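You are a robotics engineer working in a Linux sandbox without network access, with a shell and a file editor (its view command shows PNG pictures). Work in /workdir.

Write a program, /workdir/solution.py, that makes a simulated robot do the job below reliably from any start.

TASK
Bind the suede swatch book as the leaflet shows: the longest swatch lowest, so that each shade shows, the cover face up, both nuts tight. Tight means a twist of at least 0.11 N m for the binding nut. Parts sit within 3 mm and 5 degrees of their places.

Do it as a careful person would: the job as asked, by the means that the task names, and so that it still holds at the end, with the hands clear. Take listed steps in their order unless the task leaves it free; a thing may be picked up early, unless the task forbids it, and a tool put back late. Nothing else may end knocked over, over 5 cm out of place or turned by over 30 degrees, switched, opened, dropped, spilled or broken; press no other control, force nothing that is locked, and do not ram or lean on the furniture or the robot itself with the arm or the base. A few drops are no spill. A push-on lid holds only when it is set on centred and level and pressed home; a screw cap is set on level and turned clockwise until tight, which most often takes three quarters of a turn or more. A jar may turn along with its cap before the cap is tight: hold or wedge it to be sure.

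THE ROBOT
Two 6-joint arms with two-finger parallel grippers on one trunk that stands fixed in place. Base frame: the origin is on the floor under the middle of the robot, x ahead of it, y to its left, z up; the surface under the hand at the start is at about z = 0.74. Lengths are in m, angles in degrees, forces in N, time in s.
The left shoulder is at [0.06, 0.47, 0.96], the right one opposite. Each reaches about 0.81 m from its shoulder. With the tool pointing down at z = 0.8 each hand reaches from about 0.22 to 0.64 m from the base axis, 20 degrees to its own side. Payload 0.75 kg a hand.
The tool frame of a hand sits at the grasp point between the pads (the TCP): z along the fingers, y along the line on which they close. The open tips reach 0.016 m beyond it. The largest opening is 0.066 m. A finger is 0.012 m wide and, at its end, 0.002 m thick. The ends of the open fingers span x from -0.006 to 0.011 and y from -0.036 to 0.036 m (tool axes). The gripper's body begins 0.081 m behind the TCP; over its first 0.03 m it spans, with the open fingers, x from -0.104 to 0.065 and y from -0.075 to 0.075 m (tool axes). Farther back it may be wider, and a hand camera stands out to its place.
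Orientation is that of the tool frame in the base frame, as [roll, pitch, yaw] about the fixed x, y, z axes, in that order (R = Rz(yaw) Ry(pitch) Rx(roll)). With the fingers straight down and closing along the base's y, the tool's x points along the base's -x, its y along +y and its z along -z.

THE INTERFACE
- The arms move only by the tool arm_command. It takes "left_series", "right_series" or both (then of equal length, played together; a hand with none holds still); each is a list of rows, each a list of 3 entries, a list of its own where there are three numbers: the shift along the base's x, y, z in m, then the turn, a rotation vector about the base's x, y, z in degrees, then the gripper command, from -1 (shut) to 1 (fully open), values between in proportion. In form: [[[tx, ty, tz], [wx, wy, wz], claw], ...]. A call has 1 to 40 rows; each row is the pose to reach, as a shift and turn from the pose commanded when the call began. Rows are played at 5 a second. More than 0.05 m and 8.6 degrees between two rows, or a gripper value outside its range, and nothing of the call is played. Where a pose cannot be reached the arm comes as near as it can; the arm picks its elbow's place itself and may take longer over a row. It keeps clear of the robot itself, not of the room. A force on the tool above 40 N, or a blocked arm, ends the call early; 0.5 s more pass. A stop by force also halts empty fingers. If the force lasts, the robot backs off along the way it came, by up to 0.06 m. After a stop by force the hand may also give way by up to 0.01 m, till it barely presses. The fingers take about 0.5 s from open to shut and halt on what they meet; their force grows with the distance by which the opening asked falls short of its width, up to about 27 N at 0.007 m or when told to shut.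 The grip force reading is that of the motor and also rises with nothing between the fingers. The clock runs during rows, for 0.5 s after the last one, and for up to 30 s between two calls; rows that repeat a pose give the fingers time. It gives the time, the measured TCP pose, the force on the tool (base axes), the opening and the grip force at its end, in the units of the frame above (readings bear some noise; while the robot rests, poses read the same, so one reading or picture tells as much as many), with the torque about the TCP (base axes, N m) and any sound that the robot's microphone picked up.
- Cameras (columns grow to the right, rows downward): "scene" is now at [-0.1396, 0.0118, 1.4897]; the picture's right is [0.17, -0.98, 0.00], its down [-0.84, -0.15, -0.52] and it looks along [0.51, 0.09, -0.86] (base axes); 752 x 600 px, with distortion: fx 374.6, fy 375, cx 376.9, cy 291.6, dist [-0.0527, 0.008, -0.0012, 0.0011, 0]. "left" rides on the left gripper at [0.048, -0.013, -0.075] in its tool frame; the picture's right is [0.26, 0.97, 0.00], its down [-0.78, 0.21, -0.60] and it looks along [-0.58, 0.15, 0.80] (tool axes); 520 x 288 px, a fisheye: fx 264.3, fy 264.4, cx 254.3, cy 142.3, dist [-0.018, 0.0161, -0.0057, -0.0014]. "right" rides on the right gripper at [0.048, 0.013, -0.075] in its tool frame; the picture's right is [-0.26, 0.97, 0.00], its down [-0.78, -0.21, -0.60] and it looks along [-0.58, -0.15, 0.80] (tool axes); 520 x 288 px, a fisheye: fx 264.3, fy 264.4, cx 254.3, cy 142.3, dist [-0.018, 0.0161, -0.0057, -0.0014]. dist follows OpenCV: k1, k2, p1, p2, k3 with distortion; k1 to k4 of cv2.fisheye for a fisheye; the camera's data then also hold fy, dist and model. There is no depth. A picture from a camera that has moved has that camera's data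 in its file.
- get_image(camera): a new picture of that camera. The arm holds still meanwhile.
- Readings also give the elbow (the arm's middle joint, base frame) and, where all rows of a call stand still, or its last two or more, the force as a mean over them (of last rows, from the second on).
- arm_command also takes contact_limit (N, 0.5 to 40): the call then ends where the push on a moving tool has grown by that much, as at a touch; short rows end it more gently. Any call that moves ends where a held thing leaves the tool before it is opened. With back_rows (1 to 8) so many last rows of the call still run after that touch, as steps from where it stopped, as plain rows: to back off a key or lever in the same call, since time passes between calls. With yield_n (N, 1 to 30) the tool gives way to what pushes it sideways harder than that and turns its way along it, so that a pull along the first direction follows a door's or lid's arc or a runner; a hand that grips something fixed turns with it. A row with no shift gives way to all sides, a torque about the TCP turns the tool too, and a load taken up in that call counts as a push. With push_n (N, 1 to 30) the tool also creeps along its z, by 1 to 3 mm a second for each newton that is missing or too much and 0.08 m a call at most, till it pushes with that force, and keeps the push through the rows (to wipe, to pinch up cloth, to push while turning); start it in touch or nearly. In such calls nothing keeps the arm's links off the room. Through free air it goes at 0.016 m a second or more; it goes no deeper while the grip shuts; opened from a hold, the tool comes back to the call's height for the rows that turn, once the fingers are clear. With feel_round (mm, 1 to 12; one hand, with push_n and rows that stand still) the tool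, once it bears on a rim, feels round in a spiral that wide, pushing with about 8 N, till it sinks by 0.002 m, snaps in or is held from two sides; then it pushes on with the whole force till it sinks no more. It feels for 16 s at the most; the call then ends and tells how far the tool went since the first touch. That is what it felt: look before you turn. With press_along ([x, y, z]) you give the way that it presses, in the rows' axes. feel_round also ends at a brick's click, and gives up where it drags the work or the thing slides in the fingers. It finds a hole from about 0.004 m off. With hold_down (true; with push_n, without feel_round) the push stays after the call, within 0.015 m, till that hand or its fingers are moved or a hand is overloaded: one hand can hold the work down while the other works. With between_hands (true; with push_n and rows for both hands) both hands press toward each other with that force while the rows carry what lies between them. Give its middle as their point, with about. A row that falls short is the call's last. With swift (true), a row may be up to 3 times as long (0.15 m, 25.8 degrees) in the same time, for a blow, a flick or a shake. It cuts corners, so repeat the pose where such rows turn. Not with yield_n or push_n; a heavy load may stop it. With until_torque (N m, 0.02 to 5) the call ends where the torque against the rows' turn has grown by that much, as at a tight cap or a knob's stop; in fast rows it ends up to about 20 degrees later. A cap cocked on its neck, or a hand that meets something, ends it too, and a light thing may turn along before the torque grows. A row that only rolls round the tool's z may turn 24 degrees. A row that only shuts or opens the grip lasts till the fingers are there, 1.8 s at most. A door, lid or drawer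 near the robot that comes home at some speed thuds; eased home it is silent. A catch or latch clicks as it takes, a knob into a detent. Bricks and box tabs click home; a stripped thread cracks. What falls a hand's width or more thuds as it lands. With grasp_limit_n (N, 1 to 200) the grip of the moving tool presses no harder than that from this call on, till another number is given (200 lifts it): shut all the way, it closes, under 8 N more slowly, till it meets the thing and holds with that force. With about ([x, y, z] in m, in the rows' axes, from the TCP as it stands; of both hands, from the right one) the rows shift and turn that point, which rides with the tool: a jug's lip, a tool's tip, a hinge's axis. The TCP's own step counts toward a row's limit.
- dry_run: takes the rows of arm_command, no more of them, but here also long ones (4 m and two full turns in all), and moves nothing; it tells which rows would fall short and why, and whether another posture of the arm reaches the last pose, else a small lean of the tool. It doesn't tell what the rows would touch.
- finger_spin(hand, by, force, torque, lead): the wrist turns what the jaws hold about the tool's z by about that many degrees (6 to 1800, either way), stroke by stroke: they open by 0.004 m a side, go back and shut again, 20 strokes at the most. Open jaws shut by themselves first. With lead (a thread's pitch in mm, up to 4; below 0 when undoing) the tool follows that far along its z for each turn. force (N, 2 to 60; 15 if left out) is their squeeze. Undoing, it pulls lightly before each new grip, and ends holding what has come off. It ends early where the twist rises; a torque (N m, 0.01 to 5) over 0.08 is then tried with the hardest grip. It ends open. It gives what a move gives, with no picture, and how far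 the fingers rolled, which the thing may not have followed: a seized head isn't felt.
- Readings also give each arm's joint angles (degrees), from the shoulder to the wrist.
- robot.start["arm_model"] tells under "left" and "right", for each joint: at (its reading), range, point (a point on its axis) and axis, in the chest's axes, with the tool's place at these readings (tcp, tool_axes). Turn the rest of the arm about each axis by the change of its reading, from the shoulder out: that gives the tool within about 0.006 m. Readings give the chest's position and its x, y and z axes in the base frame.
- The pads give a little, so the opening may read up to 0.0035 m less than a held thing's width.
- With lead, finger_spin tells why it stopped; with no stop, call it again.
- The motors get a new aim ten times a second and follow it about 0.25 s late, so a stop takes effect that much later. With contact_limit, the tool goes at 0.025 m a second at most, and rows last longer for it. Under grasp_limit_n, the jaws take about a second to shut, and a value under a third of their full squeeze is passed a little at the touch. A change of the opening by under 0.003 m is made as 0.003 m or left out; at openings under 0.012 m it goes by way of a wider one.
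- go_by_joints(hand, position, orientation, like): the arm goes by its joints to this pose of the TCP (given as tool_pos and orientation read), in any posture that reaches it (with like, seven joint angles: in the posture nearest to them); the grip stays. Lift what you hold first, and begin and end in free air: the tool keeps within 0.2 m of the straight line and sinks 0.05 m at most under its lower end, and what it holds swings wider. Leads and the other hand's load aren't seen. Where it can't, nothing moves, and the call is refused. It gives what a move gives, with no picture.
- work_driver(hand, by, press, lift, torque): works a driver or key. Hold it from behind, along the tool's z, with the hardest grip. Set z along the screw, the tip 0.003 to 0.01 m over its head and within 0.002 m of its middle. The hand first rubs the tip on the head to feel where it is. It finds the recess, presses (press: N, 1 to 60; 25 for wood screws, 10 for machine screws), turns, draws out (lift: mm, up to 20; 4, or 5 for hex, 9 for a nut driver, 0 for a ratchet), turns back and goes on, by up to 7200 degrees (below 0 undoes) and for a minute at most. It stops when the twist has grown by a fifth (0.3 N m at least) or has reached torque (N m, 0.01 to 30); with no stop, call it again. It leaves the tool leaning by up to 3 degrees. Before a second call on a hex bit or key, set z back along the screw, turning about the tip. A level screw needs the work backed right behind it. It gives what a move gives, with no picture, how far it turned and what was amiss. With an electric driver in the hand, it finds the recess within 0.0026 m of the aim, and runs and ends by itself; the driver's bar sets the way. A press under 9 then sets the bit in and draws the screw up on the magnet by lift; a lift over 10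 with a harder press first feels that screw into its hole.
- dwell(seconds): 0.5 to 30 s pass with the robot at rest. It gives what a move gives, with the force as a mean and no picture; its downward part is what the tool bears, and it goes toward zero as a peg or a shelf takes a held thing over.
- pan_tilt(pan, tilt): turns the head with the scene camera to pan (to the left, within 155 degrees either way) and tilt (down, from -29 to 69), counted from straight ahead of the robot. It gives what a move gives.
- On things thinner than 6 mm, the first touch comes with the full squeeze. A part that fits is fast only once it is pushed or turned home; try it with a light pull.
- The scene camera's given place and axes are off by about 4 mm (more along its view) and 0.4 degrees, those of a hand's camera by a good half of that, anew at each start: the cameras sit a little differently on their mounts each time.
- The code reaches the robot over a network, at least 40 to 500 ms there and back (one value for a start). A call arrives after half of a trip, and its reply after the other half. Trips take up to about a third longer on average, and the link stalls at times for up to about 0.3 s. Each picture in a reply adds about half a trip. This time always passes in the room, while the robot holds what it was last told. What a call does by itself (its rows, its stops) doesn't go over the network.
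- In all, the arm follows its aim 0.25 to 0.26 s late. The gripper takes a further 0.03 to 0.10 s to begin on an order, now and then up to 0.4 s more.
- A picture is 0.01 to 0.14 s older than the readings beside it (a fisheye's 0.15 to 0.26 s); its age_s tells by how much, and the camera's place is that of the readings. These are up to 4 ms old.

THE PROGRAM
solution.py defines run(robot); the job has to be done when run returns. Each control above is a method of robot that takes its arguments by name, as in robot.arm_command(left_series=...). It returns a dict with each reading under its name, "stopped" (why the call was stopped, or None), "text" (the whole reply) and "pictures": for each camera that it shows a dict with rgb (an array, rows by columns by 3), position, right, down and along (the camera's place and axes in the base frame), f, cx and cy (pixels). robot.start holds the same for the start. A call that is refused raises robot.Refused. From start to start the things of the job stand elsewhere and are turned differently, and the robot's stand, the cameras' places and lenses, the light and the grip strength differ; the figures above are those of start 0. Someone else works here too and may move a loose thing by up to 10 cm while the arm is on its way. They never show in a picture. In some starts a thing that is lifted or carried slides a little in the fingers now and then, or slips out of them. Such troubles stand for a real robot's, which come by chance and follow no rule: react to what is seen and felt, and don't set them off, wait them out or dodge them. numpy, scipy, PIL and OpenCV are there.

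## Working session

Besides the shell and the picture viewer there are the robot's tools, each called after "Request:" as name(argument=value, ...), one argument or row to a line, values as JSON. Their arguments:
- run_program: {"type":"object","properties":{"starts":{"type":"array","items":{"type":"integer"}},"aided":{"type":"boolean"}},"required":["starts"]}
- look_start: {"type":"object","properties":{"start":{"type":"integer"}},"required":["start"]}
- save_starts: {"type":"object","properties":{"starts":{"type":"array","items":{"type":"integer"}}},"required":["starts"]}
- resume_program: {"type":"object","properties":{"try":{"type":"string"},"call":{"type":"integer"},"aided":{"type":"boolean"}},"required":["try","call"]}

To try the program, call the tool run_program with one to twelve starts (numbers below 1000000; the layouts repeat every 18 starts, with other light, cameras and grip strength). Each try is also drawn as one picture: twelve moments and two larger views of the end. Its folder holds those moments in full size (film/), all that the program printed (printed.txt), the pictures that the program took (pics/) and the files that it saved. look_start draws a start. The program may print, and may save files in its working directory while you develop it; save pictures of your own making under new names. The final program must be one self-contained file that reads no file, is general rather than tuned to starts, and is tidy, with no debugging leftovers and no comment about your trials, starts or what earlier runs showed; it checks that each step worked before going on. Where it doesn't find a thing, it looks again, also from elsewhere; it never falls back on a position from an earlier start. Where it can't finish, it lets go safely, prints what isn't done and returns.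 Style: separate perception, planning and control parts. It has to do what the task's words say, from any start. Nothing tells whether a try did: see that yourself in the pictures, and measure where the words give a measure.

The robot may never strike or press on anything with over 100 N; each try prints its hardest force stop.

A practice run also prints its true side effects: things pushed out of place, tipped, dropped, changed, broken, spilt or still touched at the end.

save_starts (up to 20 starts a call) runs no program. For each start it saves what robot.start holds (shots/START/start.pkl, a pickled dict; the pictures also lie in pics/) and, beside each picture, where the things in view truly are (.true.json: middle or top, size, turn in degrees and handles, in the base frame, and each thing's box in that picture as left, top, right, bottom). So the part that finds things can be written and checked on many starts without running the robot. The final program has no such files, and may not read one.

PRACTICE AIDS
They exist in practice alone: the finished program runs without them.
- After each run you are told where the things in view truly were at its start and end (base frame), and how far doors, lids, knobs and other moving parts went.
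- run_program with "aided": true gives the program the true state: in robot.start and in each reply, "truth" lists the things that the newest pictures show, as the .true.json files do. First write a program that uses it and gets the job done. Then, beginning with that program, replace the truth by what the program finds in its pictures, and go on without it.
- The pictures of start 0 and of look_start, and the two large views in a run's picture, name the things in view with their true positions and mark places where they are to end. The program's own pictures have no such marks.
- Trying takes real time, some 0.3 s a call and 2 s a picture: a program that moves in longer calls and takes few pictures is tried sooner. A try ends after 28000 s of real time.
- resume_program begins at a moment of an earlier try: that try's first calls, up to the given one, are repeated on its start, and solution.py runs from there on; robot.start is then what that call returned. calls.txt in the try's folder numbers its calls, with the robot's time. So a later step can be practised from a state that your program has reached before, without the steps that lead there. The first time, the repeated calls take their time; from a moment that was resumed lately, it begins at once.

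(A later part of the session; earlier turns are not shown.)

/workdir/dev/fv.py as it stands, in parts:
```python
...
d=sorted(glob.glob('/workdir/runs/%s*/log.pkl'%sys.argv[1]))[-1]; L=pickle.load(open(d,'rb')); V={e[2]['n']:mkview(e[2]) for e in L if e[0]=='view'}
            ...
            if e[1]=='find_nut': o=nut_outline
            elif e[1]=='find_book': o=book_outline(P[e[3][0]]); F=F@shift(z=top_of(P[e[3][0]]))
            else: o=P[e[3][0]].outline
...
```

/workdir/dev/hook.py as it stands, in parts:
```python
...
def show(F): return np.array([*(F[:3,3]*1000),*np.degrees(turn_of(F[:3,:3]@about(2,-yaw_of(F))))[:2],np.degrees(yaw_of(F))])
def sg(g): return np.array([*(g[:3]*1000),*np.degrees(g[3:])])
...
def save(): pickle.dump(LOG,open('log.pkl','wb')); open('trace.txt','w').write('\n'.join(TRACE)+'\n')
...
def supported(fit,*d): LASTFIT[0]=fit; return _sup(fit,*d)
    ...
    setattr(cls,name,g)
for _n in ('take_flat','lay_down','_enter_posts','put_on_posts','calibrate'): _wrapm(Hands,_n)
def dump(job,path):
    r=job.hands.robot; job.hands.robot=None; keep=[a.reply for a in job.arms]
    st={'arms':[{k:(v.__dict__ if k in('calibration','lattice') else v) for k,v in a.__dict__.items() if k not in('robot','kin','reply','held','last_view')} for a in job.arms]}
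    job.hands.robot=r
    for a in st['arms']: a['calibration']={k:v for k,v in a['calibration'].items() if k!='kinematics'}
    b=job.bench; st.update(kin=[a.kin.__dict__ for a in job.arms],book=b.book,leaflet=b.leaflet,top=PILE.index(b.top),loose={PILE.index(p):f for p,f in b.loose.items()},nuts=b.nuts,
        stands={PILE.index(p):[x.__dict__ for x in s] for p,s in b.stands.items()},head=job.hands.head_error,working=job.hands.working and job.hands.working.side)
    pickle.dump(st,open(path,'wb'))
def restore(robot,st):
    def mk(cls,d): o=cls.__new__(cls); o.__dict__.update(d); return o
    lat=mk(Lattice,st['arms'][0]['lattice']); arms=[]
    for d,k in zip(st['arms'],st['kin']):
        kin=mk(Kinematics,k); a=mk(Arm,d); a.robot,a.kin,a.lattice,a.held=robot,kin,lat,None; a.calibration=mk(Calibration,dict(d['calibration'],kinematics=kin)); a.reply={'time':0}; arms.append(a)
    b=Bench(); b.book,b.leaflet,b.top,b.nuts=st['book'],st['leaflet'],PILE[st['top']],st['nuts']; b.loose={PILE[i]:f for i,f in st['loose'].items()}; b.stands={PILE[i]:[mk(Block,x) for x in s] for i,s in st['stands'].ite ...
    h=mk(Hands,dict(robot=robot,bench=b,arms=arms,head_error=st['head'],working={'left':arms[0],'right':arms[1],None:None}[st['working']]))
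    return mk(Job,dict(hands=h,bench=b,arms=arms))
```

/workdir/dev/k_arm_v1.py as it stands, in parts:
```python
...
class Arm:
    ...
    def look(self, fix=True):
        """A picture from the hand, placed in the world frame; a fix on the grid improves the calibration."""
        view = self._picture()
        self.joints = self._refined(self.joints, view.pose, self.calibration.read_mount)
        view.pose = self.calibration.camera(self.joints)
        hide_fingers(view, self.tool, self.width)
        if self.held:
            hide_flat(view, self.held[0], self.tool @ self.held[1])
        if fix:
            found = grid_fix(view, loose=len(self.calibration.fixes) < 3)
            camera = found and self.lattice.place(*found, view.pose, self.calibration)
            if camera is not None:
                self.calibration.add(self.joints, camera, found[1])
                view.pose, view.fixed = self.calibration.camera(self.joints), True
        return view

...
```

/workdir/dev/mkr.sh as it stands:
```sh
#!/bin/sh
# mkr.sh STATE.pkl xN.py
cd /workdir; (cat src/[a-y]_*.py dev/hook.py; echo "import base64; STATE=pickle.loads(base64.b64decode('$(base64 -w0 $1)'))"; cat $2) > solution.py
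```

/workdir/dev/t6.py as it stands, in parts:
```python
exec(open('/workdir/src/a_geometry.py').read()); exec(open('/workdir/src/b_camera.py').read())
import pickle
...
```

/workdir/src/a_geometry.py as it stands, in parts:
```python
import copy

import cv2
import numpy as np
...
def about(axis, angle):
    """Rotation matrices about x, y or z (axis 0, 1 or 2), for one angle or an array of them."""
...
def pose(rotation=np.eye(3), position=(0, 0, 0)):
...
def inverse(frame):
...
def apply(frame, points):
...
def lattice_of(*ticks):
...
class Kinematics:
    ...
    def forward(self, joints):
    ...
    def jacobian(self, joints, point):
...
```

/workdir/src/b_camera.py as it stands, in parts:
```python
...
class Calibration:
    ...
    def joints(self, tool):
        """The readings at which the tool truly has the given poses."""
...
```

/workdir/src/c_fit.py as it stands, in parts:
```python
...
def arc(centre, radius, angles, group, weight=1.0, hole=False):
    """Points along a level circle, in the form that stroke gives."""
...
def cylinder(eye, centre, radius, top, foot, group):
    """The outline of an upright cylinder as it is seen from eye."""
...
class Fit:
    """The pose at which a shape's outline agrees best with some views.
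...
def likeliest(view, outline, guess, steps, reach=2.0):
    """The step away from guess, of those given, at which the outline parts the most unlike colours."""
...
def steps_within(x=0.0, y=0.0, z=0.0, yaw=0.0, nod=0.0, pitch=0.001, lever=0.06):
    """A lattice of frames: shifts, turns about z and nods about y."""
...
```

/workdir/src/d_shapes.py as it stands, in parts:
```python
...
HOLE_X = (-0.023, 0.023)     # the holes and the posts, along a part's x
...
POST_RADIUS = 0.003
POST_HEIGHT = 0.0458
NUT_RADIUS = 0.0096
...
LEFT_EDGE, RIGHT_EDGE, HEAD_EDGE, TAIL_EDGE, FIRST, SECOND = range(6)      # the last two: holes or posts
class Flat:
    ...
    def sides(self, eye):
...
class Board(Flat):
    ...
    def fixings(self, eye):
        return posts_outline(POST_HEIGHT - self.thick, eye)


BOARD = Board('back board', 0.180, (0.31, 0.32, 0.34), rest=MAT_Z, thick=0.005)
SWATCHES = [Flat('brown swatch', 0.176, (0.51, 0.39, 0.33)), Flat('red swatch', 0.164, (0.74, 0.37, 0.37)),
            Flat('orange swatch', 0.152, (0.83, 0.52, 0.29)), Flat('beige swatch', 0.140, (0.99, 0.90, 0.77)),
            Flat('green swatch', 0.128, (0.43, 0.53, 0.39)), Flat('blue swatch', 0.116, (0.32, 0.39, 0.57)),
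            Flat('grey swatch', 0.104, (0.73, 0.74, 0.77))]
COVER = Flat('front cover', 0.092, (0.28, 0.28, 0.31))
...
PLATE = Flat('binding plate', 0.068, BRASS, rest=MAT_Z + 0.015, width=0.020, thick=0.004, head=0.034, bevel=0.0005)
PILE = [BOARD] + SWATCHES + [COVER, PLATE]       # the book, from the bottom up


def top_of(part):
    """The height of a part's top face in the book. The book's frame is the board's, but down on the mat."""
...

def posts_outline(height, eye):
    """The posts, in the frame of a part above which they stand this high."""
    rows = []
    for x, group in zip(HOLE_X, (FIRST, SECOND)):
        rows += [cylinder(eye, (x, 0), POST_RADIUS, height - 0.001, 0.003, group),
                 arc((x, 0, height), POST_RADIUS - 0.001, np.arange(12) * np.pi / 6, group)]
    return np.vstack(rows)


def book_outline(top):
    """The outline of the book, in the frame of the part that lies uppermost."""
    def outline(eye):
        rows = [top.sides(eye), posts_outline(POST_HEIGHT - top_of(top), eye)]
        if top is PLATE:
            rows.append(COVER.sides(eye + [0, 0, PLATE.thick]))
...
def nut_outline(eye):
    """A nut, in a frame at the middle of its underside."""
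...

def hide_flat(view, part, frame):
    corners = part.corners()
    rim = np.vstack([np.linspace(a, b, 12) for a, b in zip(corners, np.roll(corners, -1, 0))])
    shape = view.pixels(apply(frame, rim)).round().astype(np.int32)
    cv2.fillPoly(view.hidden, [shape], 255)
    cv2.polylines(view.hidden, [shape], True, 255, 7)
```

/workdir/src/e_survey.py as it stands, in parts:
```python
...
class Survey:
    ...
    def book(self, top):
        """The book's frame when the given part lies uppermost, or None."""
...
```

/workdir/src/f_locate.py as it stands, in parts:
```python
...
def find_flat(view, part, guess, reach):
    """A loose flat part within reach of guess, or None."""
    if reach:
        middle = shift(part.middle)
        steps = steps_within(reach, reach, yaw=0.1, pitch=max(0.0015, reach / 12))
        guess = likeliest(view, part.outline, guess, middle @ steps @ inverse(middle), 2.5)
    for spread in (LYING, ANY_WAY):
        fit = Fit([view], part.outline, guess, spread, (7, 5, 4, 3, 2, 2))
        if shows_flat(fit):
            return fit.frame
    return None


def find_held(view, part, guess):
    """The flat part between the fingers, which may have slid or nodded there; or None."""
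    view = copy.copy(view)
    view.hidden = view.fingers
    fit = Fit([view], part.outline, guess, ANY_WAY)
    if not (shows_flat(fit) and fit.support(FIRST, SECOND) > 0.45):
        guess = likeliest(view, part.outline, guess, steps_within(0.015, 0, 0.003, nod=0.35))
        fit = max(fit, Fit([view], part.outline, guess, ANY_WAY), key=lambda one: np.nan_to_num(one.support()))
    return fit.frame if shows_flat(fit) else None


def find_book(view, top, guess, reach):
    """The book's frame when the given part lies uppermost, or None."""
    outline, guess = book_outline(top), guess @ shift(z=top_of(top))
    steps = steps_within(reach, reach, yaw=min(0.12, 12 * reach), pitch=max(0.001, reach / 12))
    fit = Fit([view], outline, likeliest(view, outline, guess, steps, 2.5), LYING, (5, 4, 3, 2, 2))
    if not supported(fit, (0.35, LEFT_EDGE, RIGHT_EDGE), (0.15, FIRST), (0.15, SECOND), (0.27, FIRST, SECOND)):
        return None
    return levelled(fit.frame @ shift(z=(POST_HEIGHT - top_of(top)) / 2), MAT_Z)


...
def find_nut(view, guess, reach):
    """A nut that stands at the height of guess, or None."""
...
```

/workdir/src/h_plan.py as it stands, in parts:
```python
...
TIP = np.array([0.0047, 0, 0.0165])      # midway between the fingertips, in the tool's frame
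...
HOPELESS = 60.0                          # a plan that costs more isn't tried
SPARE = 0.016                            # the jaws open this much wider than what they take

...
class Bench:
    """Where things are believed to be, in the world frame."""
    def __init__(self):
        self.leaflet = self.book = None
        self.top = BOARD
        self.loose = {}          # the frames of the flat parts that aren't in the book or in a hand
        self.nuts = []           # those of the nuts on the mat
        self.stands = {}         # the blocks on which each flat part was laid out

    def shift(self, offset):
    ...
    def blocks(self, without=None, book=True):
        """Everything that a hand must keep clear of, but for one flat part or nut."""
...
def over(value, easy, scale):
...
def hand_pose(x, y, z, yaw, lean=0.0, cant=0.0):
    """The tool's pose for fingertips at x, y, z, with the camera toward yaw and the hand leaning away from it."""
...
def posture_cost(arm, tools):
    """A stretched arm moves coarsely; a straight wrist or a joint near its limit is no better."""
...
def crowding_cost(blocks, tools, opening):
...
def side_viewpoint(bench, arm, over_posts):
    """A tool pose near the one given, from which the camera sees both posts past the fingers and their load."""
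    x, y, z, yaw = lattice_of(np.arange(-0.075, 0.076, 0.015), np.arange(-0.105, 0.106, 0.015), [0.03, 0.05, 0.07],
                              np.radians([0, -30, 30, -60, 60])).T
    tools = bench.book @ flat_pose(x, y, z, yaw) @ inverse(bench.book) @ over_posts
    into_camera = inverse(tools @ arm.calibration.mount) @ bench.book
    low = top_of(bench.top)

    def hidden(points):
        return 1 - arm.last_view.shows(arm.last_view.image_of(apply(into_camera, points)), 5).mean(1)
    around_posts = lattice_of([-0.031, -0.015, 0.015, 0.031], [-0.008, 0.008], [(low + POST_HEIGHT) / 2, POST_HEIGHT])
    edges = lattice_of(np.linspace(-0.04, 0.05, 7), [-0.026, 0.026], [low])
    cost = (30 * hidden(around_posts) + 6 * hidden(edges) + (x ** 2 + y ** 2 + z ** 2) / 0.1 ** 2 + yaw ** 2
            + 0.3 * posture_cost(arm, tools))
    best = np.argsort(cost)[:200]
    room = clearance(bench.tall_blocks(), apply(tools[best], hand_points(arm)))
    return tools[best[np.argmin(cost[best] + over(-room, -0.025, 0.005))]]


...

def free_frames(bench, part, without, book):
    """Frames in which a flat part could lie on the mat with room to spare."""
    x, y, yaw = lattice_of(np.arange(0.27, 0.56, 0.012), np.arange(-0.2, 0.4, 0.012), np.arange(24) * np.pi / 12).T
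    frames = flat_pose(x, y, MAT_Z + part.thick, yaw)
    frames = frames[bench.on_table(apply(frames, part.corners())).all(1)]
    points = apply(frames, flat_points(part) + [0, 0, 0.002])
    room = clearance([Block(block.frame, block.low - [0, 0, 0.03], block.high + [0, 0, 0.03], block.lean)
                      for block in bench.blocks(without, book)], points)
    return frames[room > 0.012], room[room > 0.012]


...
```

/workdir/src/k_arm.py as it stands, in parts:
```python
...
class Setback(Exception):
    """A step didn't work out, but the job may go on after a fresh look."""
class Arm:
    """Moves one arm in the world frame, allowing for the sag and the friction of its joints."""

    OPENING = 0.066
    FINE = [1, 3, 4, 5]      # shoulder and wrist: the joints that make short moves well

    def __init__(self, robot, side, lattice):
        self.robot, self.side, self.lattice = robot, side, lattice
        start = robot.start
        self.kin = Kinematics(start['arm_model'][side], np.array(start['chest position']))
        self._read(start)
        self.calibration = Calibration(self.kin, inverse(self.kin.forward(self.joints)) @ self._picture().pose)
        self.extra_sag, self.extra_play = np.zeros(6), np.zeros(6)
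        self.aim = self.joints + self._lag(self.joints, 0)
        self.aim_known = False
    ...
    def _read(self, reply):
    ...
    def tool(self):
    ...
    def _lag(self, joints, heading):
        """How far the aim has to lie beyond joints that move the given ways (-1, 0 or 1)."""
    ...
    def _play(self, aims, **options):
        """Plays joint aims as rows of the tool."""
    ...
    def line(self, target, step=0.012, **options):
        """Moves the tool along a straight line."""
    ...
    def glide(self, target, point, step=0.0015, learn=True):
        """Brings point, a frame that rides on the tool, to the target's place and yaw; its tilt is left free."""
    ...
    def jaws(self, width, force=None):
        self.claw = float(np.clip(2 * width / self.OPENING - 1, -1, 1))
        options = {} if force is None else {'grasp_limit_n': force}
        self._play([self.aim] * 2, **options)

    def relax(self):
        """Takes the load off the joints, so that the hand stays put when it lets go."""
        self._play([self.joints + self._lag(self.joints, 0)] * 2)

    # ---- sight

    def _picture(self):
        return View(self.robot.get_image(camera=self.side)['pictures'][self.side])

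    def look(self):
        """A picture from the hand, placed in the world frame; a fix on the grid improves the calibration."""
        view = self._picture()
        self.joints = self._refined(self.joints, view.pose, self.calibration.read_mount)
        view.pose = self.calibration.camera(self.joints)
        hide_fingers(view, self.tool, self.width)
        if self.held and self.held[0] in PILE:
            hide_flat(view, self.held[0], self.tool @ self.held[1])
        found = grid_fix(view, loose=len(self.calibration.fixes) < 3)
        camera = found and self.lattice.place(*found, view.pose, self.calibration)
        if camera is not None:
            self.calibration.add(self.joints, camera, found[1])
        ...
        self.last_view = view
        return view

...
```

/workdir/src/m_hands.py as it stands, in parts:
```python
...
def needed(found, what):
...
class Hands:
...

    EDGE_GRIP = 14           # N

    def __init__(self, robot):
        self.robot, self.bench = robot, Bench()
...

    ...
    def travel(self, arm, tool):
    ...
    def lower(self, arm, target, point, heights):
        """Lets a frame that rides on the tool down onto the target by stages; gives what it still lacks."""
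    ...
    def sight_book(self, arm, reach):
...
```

View /tmp/a.png

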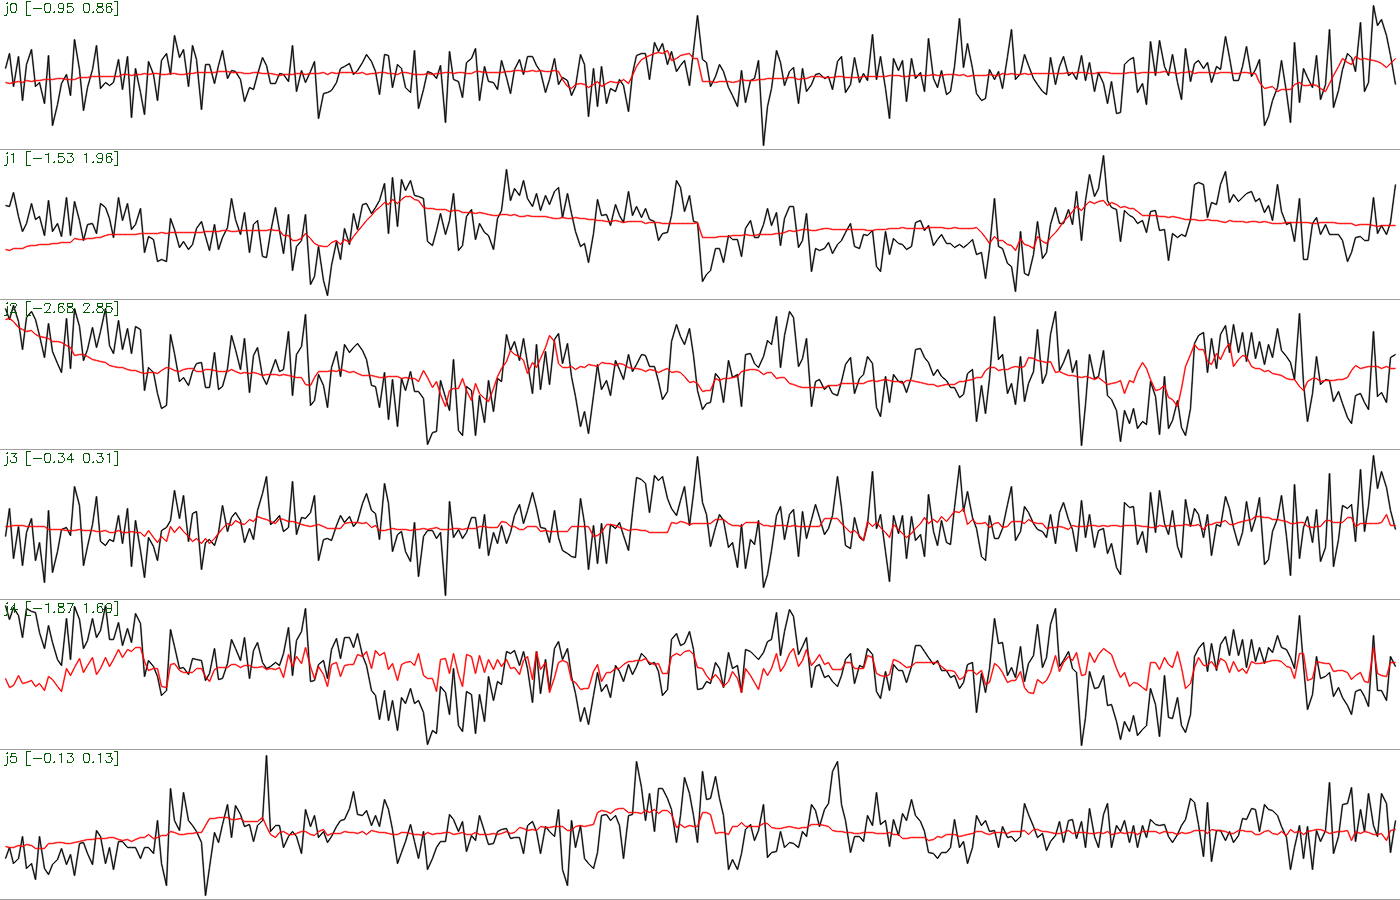

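```bash
cd /workdir; cat > dev/x8.py <<'E'
K=np.array([43,265,227,10,37,10.4])
def tru(robot):
    T=robot.get_image(camera='left')['truth']; return [(t['centre'],t['yaw'],t['tilt']) for t in T if ('nut' in t['name'] and t['centre'][2]>.76) or 'plate'==t['name'][-5:]]
def run(robot):
    job=restore(robot,STATE); H,B=job.hands,job.bench; L,R=job.arms; a=L
    try:
        a._read(robot.start)
        N=min(B.nuts,key=lambda n:n[1,3]); G=pose(about(2,np.pi)@np.diag([1.,-1,-1]),(0,0,.0183))@shift(-.0015)
        a.jaws(.04); H.travel(a,N@G); N=find_nut(a.look(),N,.015)
        a.line(shift(z=.018)@N@G,.006); N=find_nut(a.look(),N,0)
        print(sg(H.lower(a,N,inverse(G),(.009,.004,0)))); print(show(inverse(a.tool)@N))
        a.relax(); a.jaws(0,25); N=find_nut(a.look(),N,0); a.held=('nut',inverse(a.tool)@N); print(show(a.held[1]),a.width)
        a.line(shift(z=.012)@a.tool,.003)
        post=B.book@shift(HOLE_X[0],0,POST_HEIGHT); post=shift(*post[:3,3])
        for yaw in np.radians(np.arange(0,360,5)):
            T=post@pose(about(2,yaw))@G
            if abs(np.degrees(a.calibration.joints(T)[5])-160)<3: break
        post=post@pose(about(2,yaw)); print(np.degrees(a.calibration.joints(T)))
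        H.travel(a,shift(z=.03)@T@shift(-.015)); H.sight_book(a,.01); print(show(B.book))
        post[:3,3]=apply(B.book,[HOLE_X[0],0,POST_HEIGHT])
        a.line(shift(z=.02)@post@G,.006); v=a.look(); a.held=('nut',inverse(a.tool)@find_nut(v,a.tool@a.held[1],0)); print(show(a.held[1]))
        P=pose(inverse(G)[:3,:3],a.held[1][:3,3])
        for k in range(8):
            if k: a.line(shift(z=.02)@post@G,.006)
            m=H.lower(a,post,P,(.011,.006,.002)); print(sg(m))
            if np.hypot(*m[:2])>.0008: continue
            a.glide(shift(z=-.003)@post,P,learn=False); r=show(inverse(post)@a.tool@P); print('  down',r,a.force)
            if r[2]<-1.3: break
        v=a.look(); print(show(inverse(post)@a.tool@P),tru(robot))
        dump(job,'state.pkl')
    except Exception: print(traceback.format_exc()[-900:])
    finally: save()
E
dev/mkr.sh runs/021_start3/state.pkl dev/x8.py
```

```text
(no output)
```

Request:
resume_program(
  try="runs/021_start3",
  call=307,
  aided=true,
)

```text
start 3: the program ran to its end; ended at 585 s after 15 calls; force stops 0; side effects: sb nut1 is still touched; picture: runs/025_start3/film.png
truly, at the start (base frame, m): back board middle [0.382, 0.05, 0.763], turned -90.0 degrees; brown swatch middle [0.477, -0.129, 0.758], turned -85.0 degrees; red swatch middle [0.393, 0.288, 0.758], turned -92.0 degrees; orange swatch middle [0.327, -0.143, 0.758], turned -85.0 degrees; beige swatch middle [0.543, 0.284, 0.758], turned -92.0 degrees; green swatch middle [0.318, 0.29, 0.758], turned -92.0 degrees; blue swatch middle [0.552, -0.122, 0.758], turned -85.0 degrees; grey swatch middle [0.468, 0.286, 0.758], turned -92.0 degrees; front cover middle [0.402, -0.136, 0.758], turned -85.0 degrees; binding plate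 middle [0.52, 0.091, 0.757], turned -103.0 degrees; binding nut middle [0.396, 0.402, 0.746], turned 162.0 degrees; binding nut middle [0.29, 0.12, 0.746], turned -153.0 degrees; swatch rack middle [0.44, -0.133, 0.748], turned -85.0 degrees; swatch rack middle [0.43, 0.287, 0.748], turned -92.0 degrees; plate rest middle [0.52, 0.091, 0.747], turned -103.0 degrees; swatch book leaflet middle [0.672, 0.062, 0.885], turned -91.0 degrees
truly, at the end (base frame, m): back board middle [0.388, 0.046, 0.763], turned -91.0 degrees; brown swatch middle [0.388, 0.048, 0.748], turned -91.0 degrees; red swatch middle [0.389, 0.054, 0.751], turned -91.0 degrees; orange swatch middle [0.388, 0.06, 0.754], turned -91.0 degrees; beige swatch middle [0.388, 0.067, 0.758], turned -91.0 degrees; green swatch middle [0.388, 0.072, 0.761], turned -91.0 degrees; blue swatch middle [0.389, 0.079, 0.765], turned -91.0 degrees; grey swatch middle [0.389, 0.084, 0.768], turned -91.0 degrees; front cover middle [0.389, 0.09, 0.771], turned -91.0 degrees; binding plate middle [0.389, 0.099, 0.775], turned -91.0 degrees; binding nut middle [0.396, 0.402, 0.746], turned 162.0 degrees; binding nut middle [0.384, 0.139, 0.823], turned -48.0 degrees; plate rest middle [0.52, 0.091, 0.747], turned -103.0 degrees; swatch rack middle [0.43, 0.287, 0.748], turned -92.0 degrees; swatch book leaflet middle [0.672, 0.062, 0.885], turned -91.0 degrees; swatch rack middle [0.439, -0.133, 0.748], turned -85.0 degrees
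[ 1.3 -2.4  2.1 -0.5 -0.1 -0.1]
[   0.2   -2.4   16.2 -179.5   -0.4 -179.9]
[  -0.3   -0.2   16.5 -179.4   -0.6 -179.8] 0.0177
[ 46.8  36.2  86.5  -0.4  56.9 159.1]
Traceback (most recent call last):
  File "solution.py", line 1766, in run
    H.travel(a,shift(z=.03)@T@shift(-.015)); H.sight_book(a,.01); print(show(B.book))
                                             ~~~~~~~~~~~~^^^^^^^
  File "solution.py", line 1533, in sight_book
    bench.book = needed(find_book(arm.look(), bench.top, bench.book, reach), 'the book is not where it was')
                 ~~~~~~^^^^^^^^^^^^^^^^^^^^^^^^^^^^^^^^^^^^^^^^^^^^^^^^^^^^^^^^^^^^^^^^^^^^^^^^^^^^^^^^^^^^^
  File "solution.py", line 1448, in needed
    raise Setback(what)
<run_path>.Setback: the book is not where it was
```

```bash
cd /workdir; python - <<'E'
import re
def sub(f,a,b,n=1):
    s=open(f).read(); assert a in s,(f,a); open(f,'w').write(s.replace(a,b) if n==0 else s.replace(a,b,n))
f='src/d_shapes.py'
sub(f,"""PILE = [BOARD] + SWATCHES + [COVER, PLATE]       # the book, from the bottom up
""","""PILE = [BOARD] + SWATCHES + [COVER, PLATE]       # the book, from the bottom up
NUT = SimpleNamespace(name='nut', width=2 * NUT_RADIUS)
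""")
sub(f,"""def posts_outline(height, eye):
    \"\"\"The posts, in the frame of a part above which they stand this high.\"\"\"
    rows = []
    for x, group in zip(HOLE_X, (FIRST, SECOND)):
        rows += [cylinder(eye, (x, 0), POST_RADIUS, height - 0.001, 0.003, group),
                 arc((x, 0, height), POST_RADIUS - 0.001, np.arange(12) * np.pi / 6, group)]
    return np.vstack(rows)


def book_outline(top):
    \"\"\"The outline of the book, in the frame of the part that lies uppermost.\"\"\"
    def outline(eye):
        rows = [top.sides(eye), posts_outline(POST_HEIGHT - top_of(top), eye)]
""","""def post_outline(post, height, eye):
    \"\"\"Post 0 or 1, in the frame of a part above which it stands this high.\"\"\"
    return np.vstack([cylinder(eye, (HOLE_X[post], 0), POST_RADIUS, height - 0.001, 0.003, FIRST + post),
                      arc((HOLE_X[post], 0, height), POST_RADIUS - 0.001, np.arange(12) * np.pi / 6, FIRST + post)])


def book_outline(top, posts):
    \"\"\"The outline of the book and of its bare posts, in the frame of the part that lies uppermost.\"\"\"
    def outline(eye):
        rows = [top.sides(eye)] + [post_outline(post, POST_HEIGHT - top_of(top), eye) for post in posts]
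""")
sub(f,"return posts_outline(POST_HEIGHT - self.thick, eye)","return np.vstack([post_outline(post, POST_HEIGHT - self.thick, eye) for post in (0, 1)])")
sub(f,"""def hide_flat(view, part, frame):
    corners = part.corners()
    rim = np.vstack([np.linspace(a, b, 12) for a, b in zip(corners, np.roll(corners, -1, 0))])
""","""def hide_load(view, part, frame):
    if part is NUT:
        rim = nut_outline(apply(inverse(frame), view.pose[:3, 3]))[:, :3]
    else:
        corners = part.corners()
        rim = np.vstack([np.linspace(a, b, 12) for a, b in zip(corners, np.roll(corners, -1, 0))])
""")
sub('src/a_geometry.py',"import copy\n","import copy\nfrom types import SimpleNamespace\n")
f='src/f_locate.py'
sub(f,"""def find_held(view, part, guess):
    \"\"\"The flat part between the fingers, which may have slid or nodded there; or None.\"\"\"
    view = copy.copy(view)
    view.hidden = view.fingers
""","""def with_load(view):
    \"\"\"The view with what the fingers hold no longer counted as being in the way.\"\"\"
    view = copy.copy(view)
    view.hidden = view.fingers
    return view


def find_held(view, part, guess):
    \"\"\"The flat part between the fingers, which may have slid or nodded there; or None.\"\"\"
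    view = with_load(view)
""")
sub(f,"""def find_book(view, top, guess, reach):
    \"\"\"The book's frame when the given part lies uppermost, or None.\"\"\"
    outline, guess = book_outline(top), guess @ shift(z=top_of(top))""","""def find_book(view, top, guess, reach, posts=(0, 1)):
    \"\"\"The book's frame when the given part lies uppermost and the given posts are bare, or None.\"\"\"
    outline, guess = book_outline(top, posts), guess @ shift(z=top_of(top))""")
sub(f,"""    if not supported(fit, (0.35, LEFT_EDGE, RIGHT_EDGE), (0.15, FIRST), (0.15, SECOND), (0.27, FIRST, SECOND)):
        return None""","""    ends = (0.35, HEAD_EDGE, TAIL_EDGE) if top is PLATE else (0.27, FIRST, SECOND)
    if not supported(fit, (0.35, LEFT_EDGE, RIGHT_EDGE), ends, *((0.15, FIRST + post) for post in posts)):
        return None""")
sub(f,"""    if reach:
        guess = likeliest(view, nut_outline, guess, steps_within(reach, reach), 2.5)
    fit = Fit([view], nut_outline, guess, (0.004, 0.004, 0.0003, 0.003, 0.003, 1e-4))""","""    view = with_load(view)
    if reach:
        guess = likeliest(view, nut_outline, guess, steps_within(reach, reach, pitch=max(0.001, reach / 20)), 2.5)
    fit = Fit([view], nut_outline, guess, (0.004, 0.004, 0.0002, 0.003, 0.003, 1e-4))""")
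f='src/k_arm.py'
sub(f,"""        if self.held and self.held[0] in PILE:
            hide_flat(""","""        if self.held:
            hide_load(""")
sub(f,"""    FINE = [1, 3, 4, 5]      # shoulder and wrist: the joints that make short moves well
""","""    FINE = [1, 3, 4, 5]      # shoulder and wrist: the joints that make short moves well
    STIFFNESS = np.array([43, 265, 227, 10, 37, 10.4])       # N m for each radian that a joint trails its aim
""")
sub(f,"""    # ---- sight
""","""    def bear_down(self, force):
        \"\"\"Presses the fingertips straight down on what they touch.\"\"\"
        lever = -self.kin.jacobian(self.joints, apply(self.kin.forward(self.joints), TIP))[2]
        heading = np.sign(lever) * [0, 1, 0, 0, 0, 0]
        self._play([self.joints + self._lag(self.joints, heading) + force * lever / self.STIFFNESS] * 2)

    def roll(self, angle, step, **options):
        \"\"\"Turns the last joint's aim alone; below zero, that is clockwise for a hand that points down.\"\"\"
        count = int(np.ceil(abs(angle) / np.radians(step)))
        aims = [self.aim + [0, 0, 0, 0, 0, angle * row / count] for row in range(1, count + 1)]
        self._play(aims + aims[-1:], **options)

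    @property
    def twist(self):
        \"\"\"The clockwise torque that the last joint exerts, beyond its own friction.\"\"\"
        return (self.joints + self._lag(self.joints, -1) - self.aim)[5] * self.STIFFNESS[5]

    # ---- sight
""")
f='src/h_plan.py'
sub(f,"""        self.stands = {}         # the blocks on which each flat part was laid out
""","""        self.bare_posts = [0, 1]
        self.stands = {}         # the blocks on which each flat part was laid out
""")
sub(f,"""    cost = (30 * hidden(around_posts) + 6 * hidden(edges) + (x ** 2 + y ** 2 + z ** 2) / 0.1 ** 2 + yaw ** 2
            + 0.3 * posture_cost(arm, tools))""","""    swing = np.abs(arm.calibration.joints(tools) - arm.calibration.joints(over_posts)).max(1)
    cost = (30 * hidden(around_posts) + 6 * hidden(edges) + (x ** 2 + y ** 2 + z ** 2) / 0.1 ** 2 + yaw ** 2
            + 0.3 * posture_cost(arm, tools) + over(swing, 1.4, 0.05))""")
sub(f,"""def free_frames(""","""def nut_grasps(leans):
    \"\"\"Grasps of a nut from all round, in its frame. An upright hand has the nut close to its own axis.\"\"\"
    yaw, lean = lattice_of(np.arange(24) * np.pi / 12, np.radians(leans)).T
    return hand_pose(0.003 * np.cos(yaw), 0.003 * np.sin(yaw), 0.002 + 0.005 * np.abs(np.sin(lean)), yaw, lean), lean


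def best_nut_grasp(bench, arm, nut, leans):
    \"\"\"The cheapest (cost, grasp) of a nut that stands on the mat.\"\"\"
    grasps, lean = nut_grasps(leans)
    cost = (0.5 * posture_cost(arm, nut @ grasps) + (lean / 0.5) ** 2
            + crowding_cost(bench.blocks(nut), nut @ grasps, NUT.width + SPARE))
    return cost.min(), grasps[np.argmin(cost)]


def wound_back(arm, frame, point):
    \"\"\"The frame turned about its z so that a hand which brings point there has a full clockwise stroke before it.\"\"\"
    frames = frame @ pose(about(2, np.arange(72) * np.pi / 36))
    return frames[np.argmin(np.abs(arm.calibration.joints(frames @ inverse(point))[:, 5] - STROKE / 2))]


def free_frames(""")
sub(f,"""SPARE = 0.016 ""","""STROKE = np.radians(310)                 # how far the wrist rolls at one go
SPARE = 0.016 """)
f='src/m_hands.py'
sub(f,"""        bench.book = needed(find_book(arm.look(), bench.top, bench.book, reach), 'the book is not where it was')""",
"""        book = find_book(arm.look(), bench.top, bench.book, reach, bench.bare_posts)
        bench.book = needed(book, 'the book is not where it was')""")
open(f,'a').write('''
    # ---- nuts

    def _feel_nut(self, arm, guess):
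        view = arm.look()
        if abs(arm.width - NUT.width) > 0.004:
            raise Setback('the nut is not in the hand')
        arm.held = NUT, inverse(arm.tool) @ needed(find_nut(view, guess, 0.003), 'the nut is askew in the hand')
        return arm.held[1]

    def take_nut(self, arm, nut, grasp):
        arm.jaws(NUT.width + SPARE)
        self.travel(arm, nut @ grasp)
        frame = needed(find_nut(arm.look(), nut, 0.018), 'the nut is not where it was')
        for _ in range(4):
            arm.line(shift(z=0.018) @ frame @ grasp, 0.006)
            frame = needed(find_nut(arm.look(), frame, 0), 'the nut has moved')
            miss = self.lower(arm, frame, inverse(grasp), (0.009, 0.004, 0))
            along, across = np.abs(miss[:3] @ arm.tool[:3, :2])
            if along < 0.0015 and across < 0.003 and abs(miss[2]) < 0.002:
                break
        else:
            raise Setback('the fingers do not get down beside the nut')
        arm.relax()
        arm.held = NUT, inverse(arm.tool) @ frame
        arm.jaws(0, self.FIRM_GRIP)
        self.bench.nuts = [other for other in self.bench.nuts if other is not nut]
        self._feel_nut(arm, frame)
        arm.line(shift(z=0.012) @ arm.tool, 0.003)

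    def _post_tip(self, post):
        return self.bench.book @ shift(HOLE_X[post], 0, POST_HEIGHT)

    def set_nut_on(self, arm, post):
        """Lowers the nut in the hand until the post has gone into its bore."""
        for _ in range(3):
            over_post = wound_back(arm, self._post_tip(post), arm.held[1]) @ inverse(arm.held[1])
            self.travel(arm, side_viewpoint(self.bench, arm, over_post))
            self.sight_book(arm, 0.012)
            tip = wound_back(arm, self._post_tip(post), arm.held[1])
            for attempt in range(5):
                arm.line(shift(z=0.02) @ tip @ inverse(arm.held[1]), 0.006)
                nut = self._feel_nut(arm, arm.tool @ arm.held[1]) if attempt == 0 else arm.held[1]
                if np.linalg.norm(self.lower(arm, tip, nut, (0.011, 0.006, 0.002))[:2]) < 0.0008 + 0.0001 * attempt:
                    arm.glide(shift(z=-0.003) @ tip, nut, learn=False)
                    if (arm.tool @ nut)[2, 3] < tip[2, 3] - 0.0013:
                        return
        raise Setback('the nut does not go onto the post')
''')
sub(f,"""    EDGE_GRIP = 14           # N
""","""    EDGE_GRIP = 14           # N
    FIRM_GRIP = 25
""")
sub('dev/hook.py',"'put_on_posts','calibrate')","'put_on_posts','calibrate','take_nut','set_nut_on')")
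sub('dev/hook.py',"dict(d['calibration'],kinematics=kin)); a.reply={'time':0};","dict(d['calibration'],kinematics=kin)); a.reply={'time':0}; a.held=d.get('held') and ((PILE+[NUT])[d['held'][0]],d['held'][1]);")
sub('dev/hook.py',"    job.hands.robot=r\n","    job.hands.robot=r\n    for a,d in zip(job.arms,st['arms']): d['held']=a.held and ((PILE+[NUT]).index(a.held[0]),a.held[1])\n")
sub('dev/hook.py',"nuts=b.nuts,\n","nuts=b.nuts,bare=b.bare_posts,\n")
sub('dev/hook.py',"b=Bench(); ","b=Bench(); b.bare_posts=st.get('bare',[0,1]); ")
sub('dev/fv.py',"book_outline(P[e[3][0]])","book_outline(P[e[3][0]],(0,1))")
E
cat > dev/x8.py <<'E'
def tru(robot):
    T=robot.get_image(camera='left')['truth']; return [(t['centre'],t['yaw'],t['tilt']) for t in T if ('nut' in t['name'] and t['centre'][2]>.76) or 'plate'==t['name'][-5:]]
def run(robot):
    job=restore(robot,STATE); H,B=job.hands,job.bench; L,R=job.arms; a=L
    try:
        a._read(robot.start)
        N=min(B.nuts,key=lambda n:n[1,3]); c,G=best_nut_grasp(B,a,N,[0]); H.take_nut(a,N,G); H.set_nut_on(a,0)
        v=a.look(); print(show(inverse(H._post_tip(0))@a.tool@a.held[1]),show(a.held[1]),tru(robot))
        dump(job,'state.pkl')
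    except Exception: print(traceback.format_exc()[-900:])
    finally: save()
E
dev/mkr.sh runs/021_start3/state.pkl dev/x8.py
```

```text
(no output)
```

Request:
resume_program(
  try="runs/021_start3",
  call=307,
  aided=true,
)

```text
start 3: the program ran to its end; ended at 599 s after 23 calls; force stops 0; side effects: sb nut1 is still touched; picture: runs/026_start3/film.png
truly, at the start (base frame, m): back board middle [0.382, 0.05, 0.763], turned -90.0 degrees; brown swatch middle [0.477, -0.129, 0.758], turned -85.0 degrees; red swatch middle [0.393, 0.288, 0.758], turned -92.0 degrees; orange swatch middle [0.327, -0.143, 0.758], turned -85.0 degrees; beige swatch middle [0.543, 0.284, 0.758], turned -92.0 degrees; green swatch middle [0.318, 0.29, 0.758], turned -92.0 degrees; blue swatch middle [0.552, -0.122, 0.758], turned -85.0 degrees; grey swatch middle [0.468, 0.286, 0.758], turned -92.0 degrees; front cover middle [0.402, -0.136, 0.758], turned -85.0 degrees; binding plate middle [0.52, 0.091, 0.757], turned -103.0 degrees; binding nut middle [0.396, 0.402, 0.746], turned 162.0 degrees; binding nut middle [0.29, 0.12, 0.746], turned -153.0 degrees; swatch rack middle [0.44, -0.133, 0.748], turned -85.0 degrees; swatch rack middle [0.43, 0.287, 0.748], turned -92.0 degrees; plate rest middle [0.52, 0.091, 0.747], turned -103.0 degrees; swatch book leaflet middle [0.672, 0.062, 0.885], turned -91.0 degrees
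truly, at the end (base frame, m): back board middle [0.386, 0.046, 0.763], turned -92.0 degrees; brown swatch middle [0.385, 0.048, 0.748], turned -92.0 degrees; red swatch middle [0.387, 0.054, 0.751], turned -92.0 degrees; orange swatch middle [0.386, 0.06, 0.754], turned -92.0 degrees; beige swatch middle [0.386, 0.066, 0.758], turned -92.0 degrees; green swatch middle [0.386, 0.072, 0.761], turned -91.0 degrees; blue swatch middle [0.386, 0.078, 0.765], turned -92.0 degrees; grey swatch middle [0.386, 0.084, 0.768], turned -92.0 degrees; front cover middle [0.387, 0.09, 0.771], turned -92.0 degrees; binding plate middle [0.387, 0.099, 0.775], turned -92.0 degrees; binding nut middle [0.396, 0.402, 0.746], turned 162.0 degrees; binding nut middle [0.388, 0.122, 0.79], turned 5.0 degrees; plate rest middle [0.52, 0.091, 0.747], turned -103.0 degrees; swatch rack middle [0.43, 0.287, 0.748], turned -92.0 degrees; swatch rack middle [0.439, -0.133, 0.748], turned -85.0 degrees; swatch book leaflet middle [0.672, 0.062, 0.885], turned -91.0 degrees
[   0.3   -0.7   -2.2   -0.5    0.7 -104.9] [   0.3   -0.2   16.8   90.5 -155.6  120.2] [([0.387, 0.099, 0.775], -92.0, 0), ([0.388, 0.122, 0.79], 5.0, 0)]
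```

```bash
cd /workdir; cat runs/026*/trace.txt; tail -1 runs/026*/calls.txt
```

```text
take_nut left t=558 stretch 0.345
  find_nut v0  [-1.5 -1.0  0.0 -0.0  0.0 -0.0] 0.85 0.79 nan nan nan nan
  find_nut v1  [-0.1 -0.2 -0.0  0.0  0.0  0.0] 0.88 0.76 nan nan nan nan
    glide z9.0 [-1.4 -0.2 -0.5 -0.1  0.2  0.2] F [-1.6  1.2  2.5]
    glide z4.0 [ 1.5 -1.3  0.6 -0.4 -0.5  0.1] F [ 1.1 -1.6  1.3]
    glide z-0.0 [-0.7  0.8 -0.7  0.1  0.1  0.0] F [-2.2  3.0  2.7]
  find_nut v2  [-0.2 -0.4  0.0  0.0 -0.0 -0.0] 0.90 0.69 nan nan nan nan
set_nut_on left t=578 stretch 0.420
  find_book v3 binding plate [ 0.2 -0.1  0.0  0.0  0.0  0.1] 0.78 0.72 0.73 0.97 0.31 0.59
  find_nut v4  [-1.0  0.5  0.0  0.0 -0.0 -0.0] 0.94 0.69 nan nan nan nan
    glide z56.8 [ 1.1  0.3  0.1 -0.3 -0.4  0.0] F [-2.7  1.9  2.0]
    glide z51.8 [ 2.4 -0.8 -1.0 -0.7 -1.0  0.0] F [-2.6  3.7  1.2]
    glide z47.8 [ 0.6  0.1  0.8 -0.4 -0.6  0.0] F [-0.9  0.8  2.1]
    glide z42.8 [ 0.8 -0.5  0.4 -0.7 -0.7  0.0] F [-2.7  2.3  3.3]
330 598.5 s get_image
```

```bash
cd /workdir; cat > dev/x9.py <<'E'
def tru(robot):
    T=robot.get_image(camera='left')['truth']; return [(t['centre'],t['yaw'],t['tilt']) for t in T if ('nut' in t['name'] and t['centre'][2]>.76) or 'plate'==t['name'][-5:]]
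def run(robot):
    job=restore(robot,STATE); H,B=job.hands,job.bench; L,R=job.arms; a=L
    tip=shift(*H._post_tip(0)[:3,3]); P=a.held[1]
    def st(tag): print(tag,'t%.0f'%a.reply['time'],((a.tool@P)[:3,3]-tip[:3,3])*1000,'roll %.0f tw %.3f'%(np.degrees(a.joints[5]),a.twist),'Fz %.1f Tz %.2f'%(a.force[2],a.torque[2]),a.width)
    try:
        a._read(robot.start)
        a.bear_down(3); st('press')
        for k in range(7):
            a.roll(np.radians(-45),15); st('turn')
            if k%2==0: print('    ',tru(robot))
        a.look(); st('look'); dump(job,'state.pkl')
    except Exception: print(traceback.format_exc()[-900:])
    finally: save()
E
dev/mkr.sh runs/026_start3/state.pkl dev/x9.py
```

```text
(no output)
```

Request:
resume_program(
  try="runs/026_start3",
  call=330,
  aided=true,
)

```text
start 3: the program ran to its end; ended at 611 s after 13 calls; force stops 0; side effects: sb nut1 is still touched; picture: runs/027_start3/film.png
truly, at the start (base frame, m): back board middle [0.382, 0.05, 0.763], turned -90.0 degrees; brown swatch middle [0.477, -0.129, 0.758], turned -85.0 degrees; red swatch middle [0.393, 0.288, 0.758], turned -92.0 degrees; orange swatch middle [0.327, -0.143, 0.758], turned -85.0 degrees; beige swatch middle [0.543, 0.284, 0.758], turned -92.0 degrees; green swatch middle [0.318, 0.29, 0.758], turned -92.0 degrees; blue swatch middle [0.552, -0.122, 0.758], turned -85.0 degrees; grey swatch middle [0.468, 0.286, 0.758], turned -92.0 degrees; front cover middle [0.402, -0.136, 0.758], turned -85.0 degrees; binding plate middle [0.52, 0.091, 0.757], turned -103.0 degrees; binding nut middle [0.396, 0.402, 0.746], turned 162.0 degrees; binding nut middle [0.29, 0.12, 0.746], turned -153.0 degrees; swatch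 rack middle [0.44, -0.133, 0.748], turned -85.0 degrees; swatch rack middle [0.43, 0.287, 0.748], turned -92.0 degrees; plate rest middle [0.52, 0.091, 0.747], turned -103.0 degrees; swatch book leaflet middle [0.672, 0.062, 0.885], turned -91.0 degrees
truly, at the end (base frame, m): back board middle [0.385, 0.047, 0.763], turned -92.0 degrees; brown swatch middle [0.385, 0.048, 0.748], turned -92.0 degrees; red swatch middle [0.386, 0.054, 0.751], turned -92.0 degrees; orange swatch middle [0.386, 0.06, 0.754], turned -92.0 degrees; beige swatch middle [0.385, 0.066, 0.758], turned -92.0 degrees; green swatch middle [0.386, 0.072, 0.761], turned -92.0 degrees; blue swatch middle [0.386, 0.078, 0.765], turned -92.0 degrees; grey swatch middle [0.386, 0.084, 0.768], turned -92.0 degrees; front cover middle [0.386, 0.09, 0.771], turned -92.0 degrees; binding plate middle [0.387, 0.099, 0.775], turned -92.0 degrees; binding nut middle [0.396, 0.402, 0.746], turned 162.0 degrees; binding nut middle [0.388, 0.123, 0.789], turned 48.0 degrees; plate rest middle [0.52, 0.091, 0.747], turned -103.0 degrees; swatch rack middle [0.43, 0.287, 0.748], turned -92.0 degrees; swatch rack middle [0.439, -0.133, 0.748], turned -85.0 degrees; swatch book leaflet middle [0.672, 0.062, 0.885], turned -91.0 degrees
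press t600 [-1.1  0.5 -2.3] roll 154 tw -0.069 Fz 5.0 Tz 0.01 0.0186
turn t601 [-1.5  0.5 -2.5] roll 109 tw -0.036 Fz 5.2 Tz 0.12 0.0186
     [([0.387, 0.099, 0.775], -92.0, 0), ([0.388, 0.122, 0.79], -40.0, 0)]
turn t603 [-1.7  0.7 -2.8] roll 65 tw 0.021 Fz 7.9 Tz 0.14 0.0186
turn t604 [-1.8  0.9 -3.0] roll 20 tw 0.040 Fz 8.8 Tz 0.13 0.0186
     [([0.387, 0.099, 0.775], -92.0, 0), ([0.388, 0.122, 0.789], -131.0, 0)]
turn t606 [-1.7  1.2 -3.1] roll -26 tw -0.004 Fz 4.7 Tz 0.11 0.0186
turn t608 [-1.3  1.3 -3.3] roll -71 tw -0.031 Fz 4.4 Tz 0.06 0.0186
     [([0.387, 0.099, 0.775], -92.0, 0), ([0.388, 0.122, 0.789], 138.0, 0)]
turn t609 [-1.0  1.1 -3.5] roll -116 tw -0.018 Fz 4.2 Tz 0.08 0.0186
turn t611 [-1.0  1.4 -3.7] roll -161 tw -0.004 Fz 7.1 Tz 0.17 0.0186
     [([0.387, 0.099, 0.775], -92.0, 0), ([0.388, 0.123, 0.789], 48.0, 0)]
look t611 [-0.4  0.4 -3.5] roll -160 tw 0.004 Fz 7.1 Tz 0.17 0.0186
```

```bash
cd /workdir; tail -1 runs/027*/calls.txt; cat > dev/x9.py <<'E'
def tru(robot):
    T=robot.get_image(camera='left')['truth']; return [(t['centre'],t['yaw']) for t in T if ('nut' in t['name'] and t['centre'][2]>.76) or 'plate'==t['name'][-5:]]
def run(robot):
    job=restore(robot,STATE); H,B=job.hands,job.bench; L,R=job.arms; a=L
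    tip=shift(*H._post_tip(0)[:3,3]); P=a.held[1]
    def z(): return (a.tool@P)[2,3]-tip[2,3]
    def st(tag): print(tag,'t%.0f'%a.reply['time'],((a.tool@P)[:3,3]-tip[:3,3])*1000,'roll %.0f tw %.3f'%(np.degrees(a.joints[5]),a.twist),'Fz %.1f Tz %.2f'%(a.force[2],a.torque[2]),a.width)
    try:
        a._read(robot.start)
        for n in range(6):
            a.relax(); a.jaws(.03); st('open'); a.roll(STROKE/2-a.aim[5],20); st('back'); a.look(); st('look')
            a.jaws(0,8); st('shut'); a.bear_down(3)
            if z()>-.007: a.roll(-STROKE,15); st('turn'); print('    ',tru(robot)); continue
            for k in range(10):
                a.roll(np.radians(-30),10); st('turn')
                if a.twist>.07: print('    ',tru(robot),a.reply['text'][-60:])
                if a.twist>.12: break
            else: continue
            break
        a.look(); st('look'); dump(job,'state.pkl')
    except Exception: print(traceback.format_exc()[-900:])
    finally: save()
E
dev/mkr.sh runs/027_start3/state.pkl dev/x9.py
```

```text
343 611.0 s get_image
```

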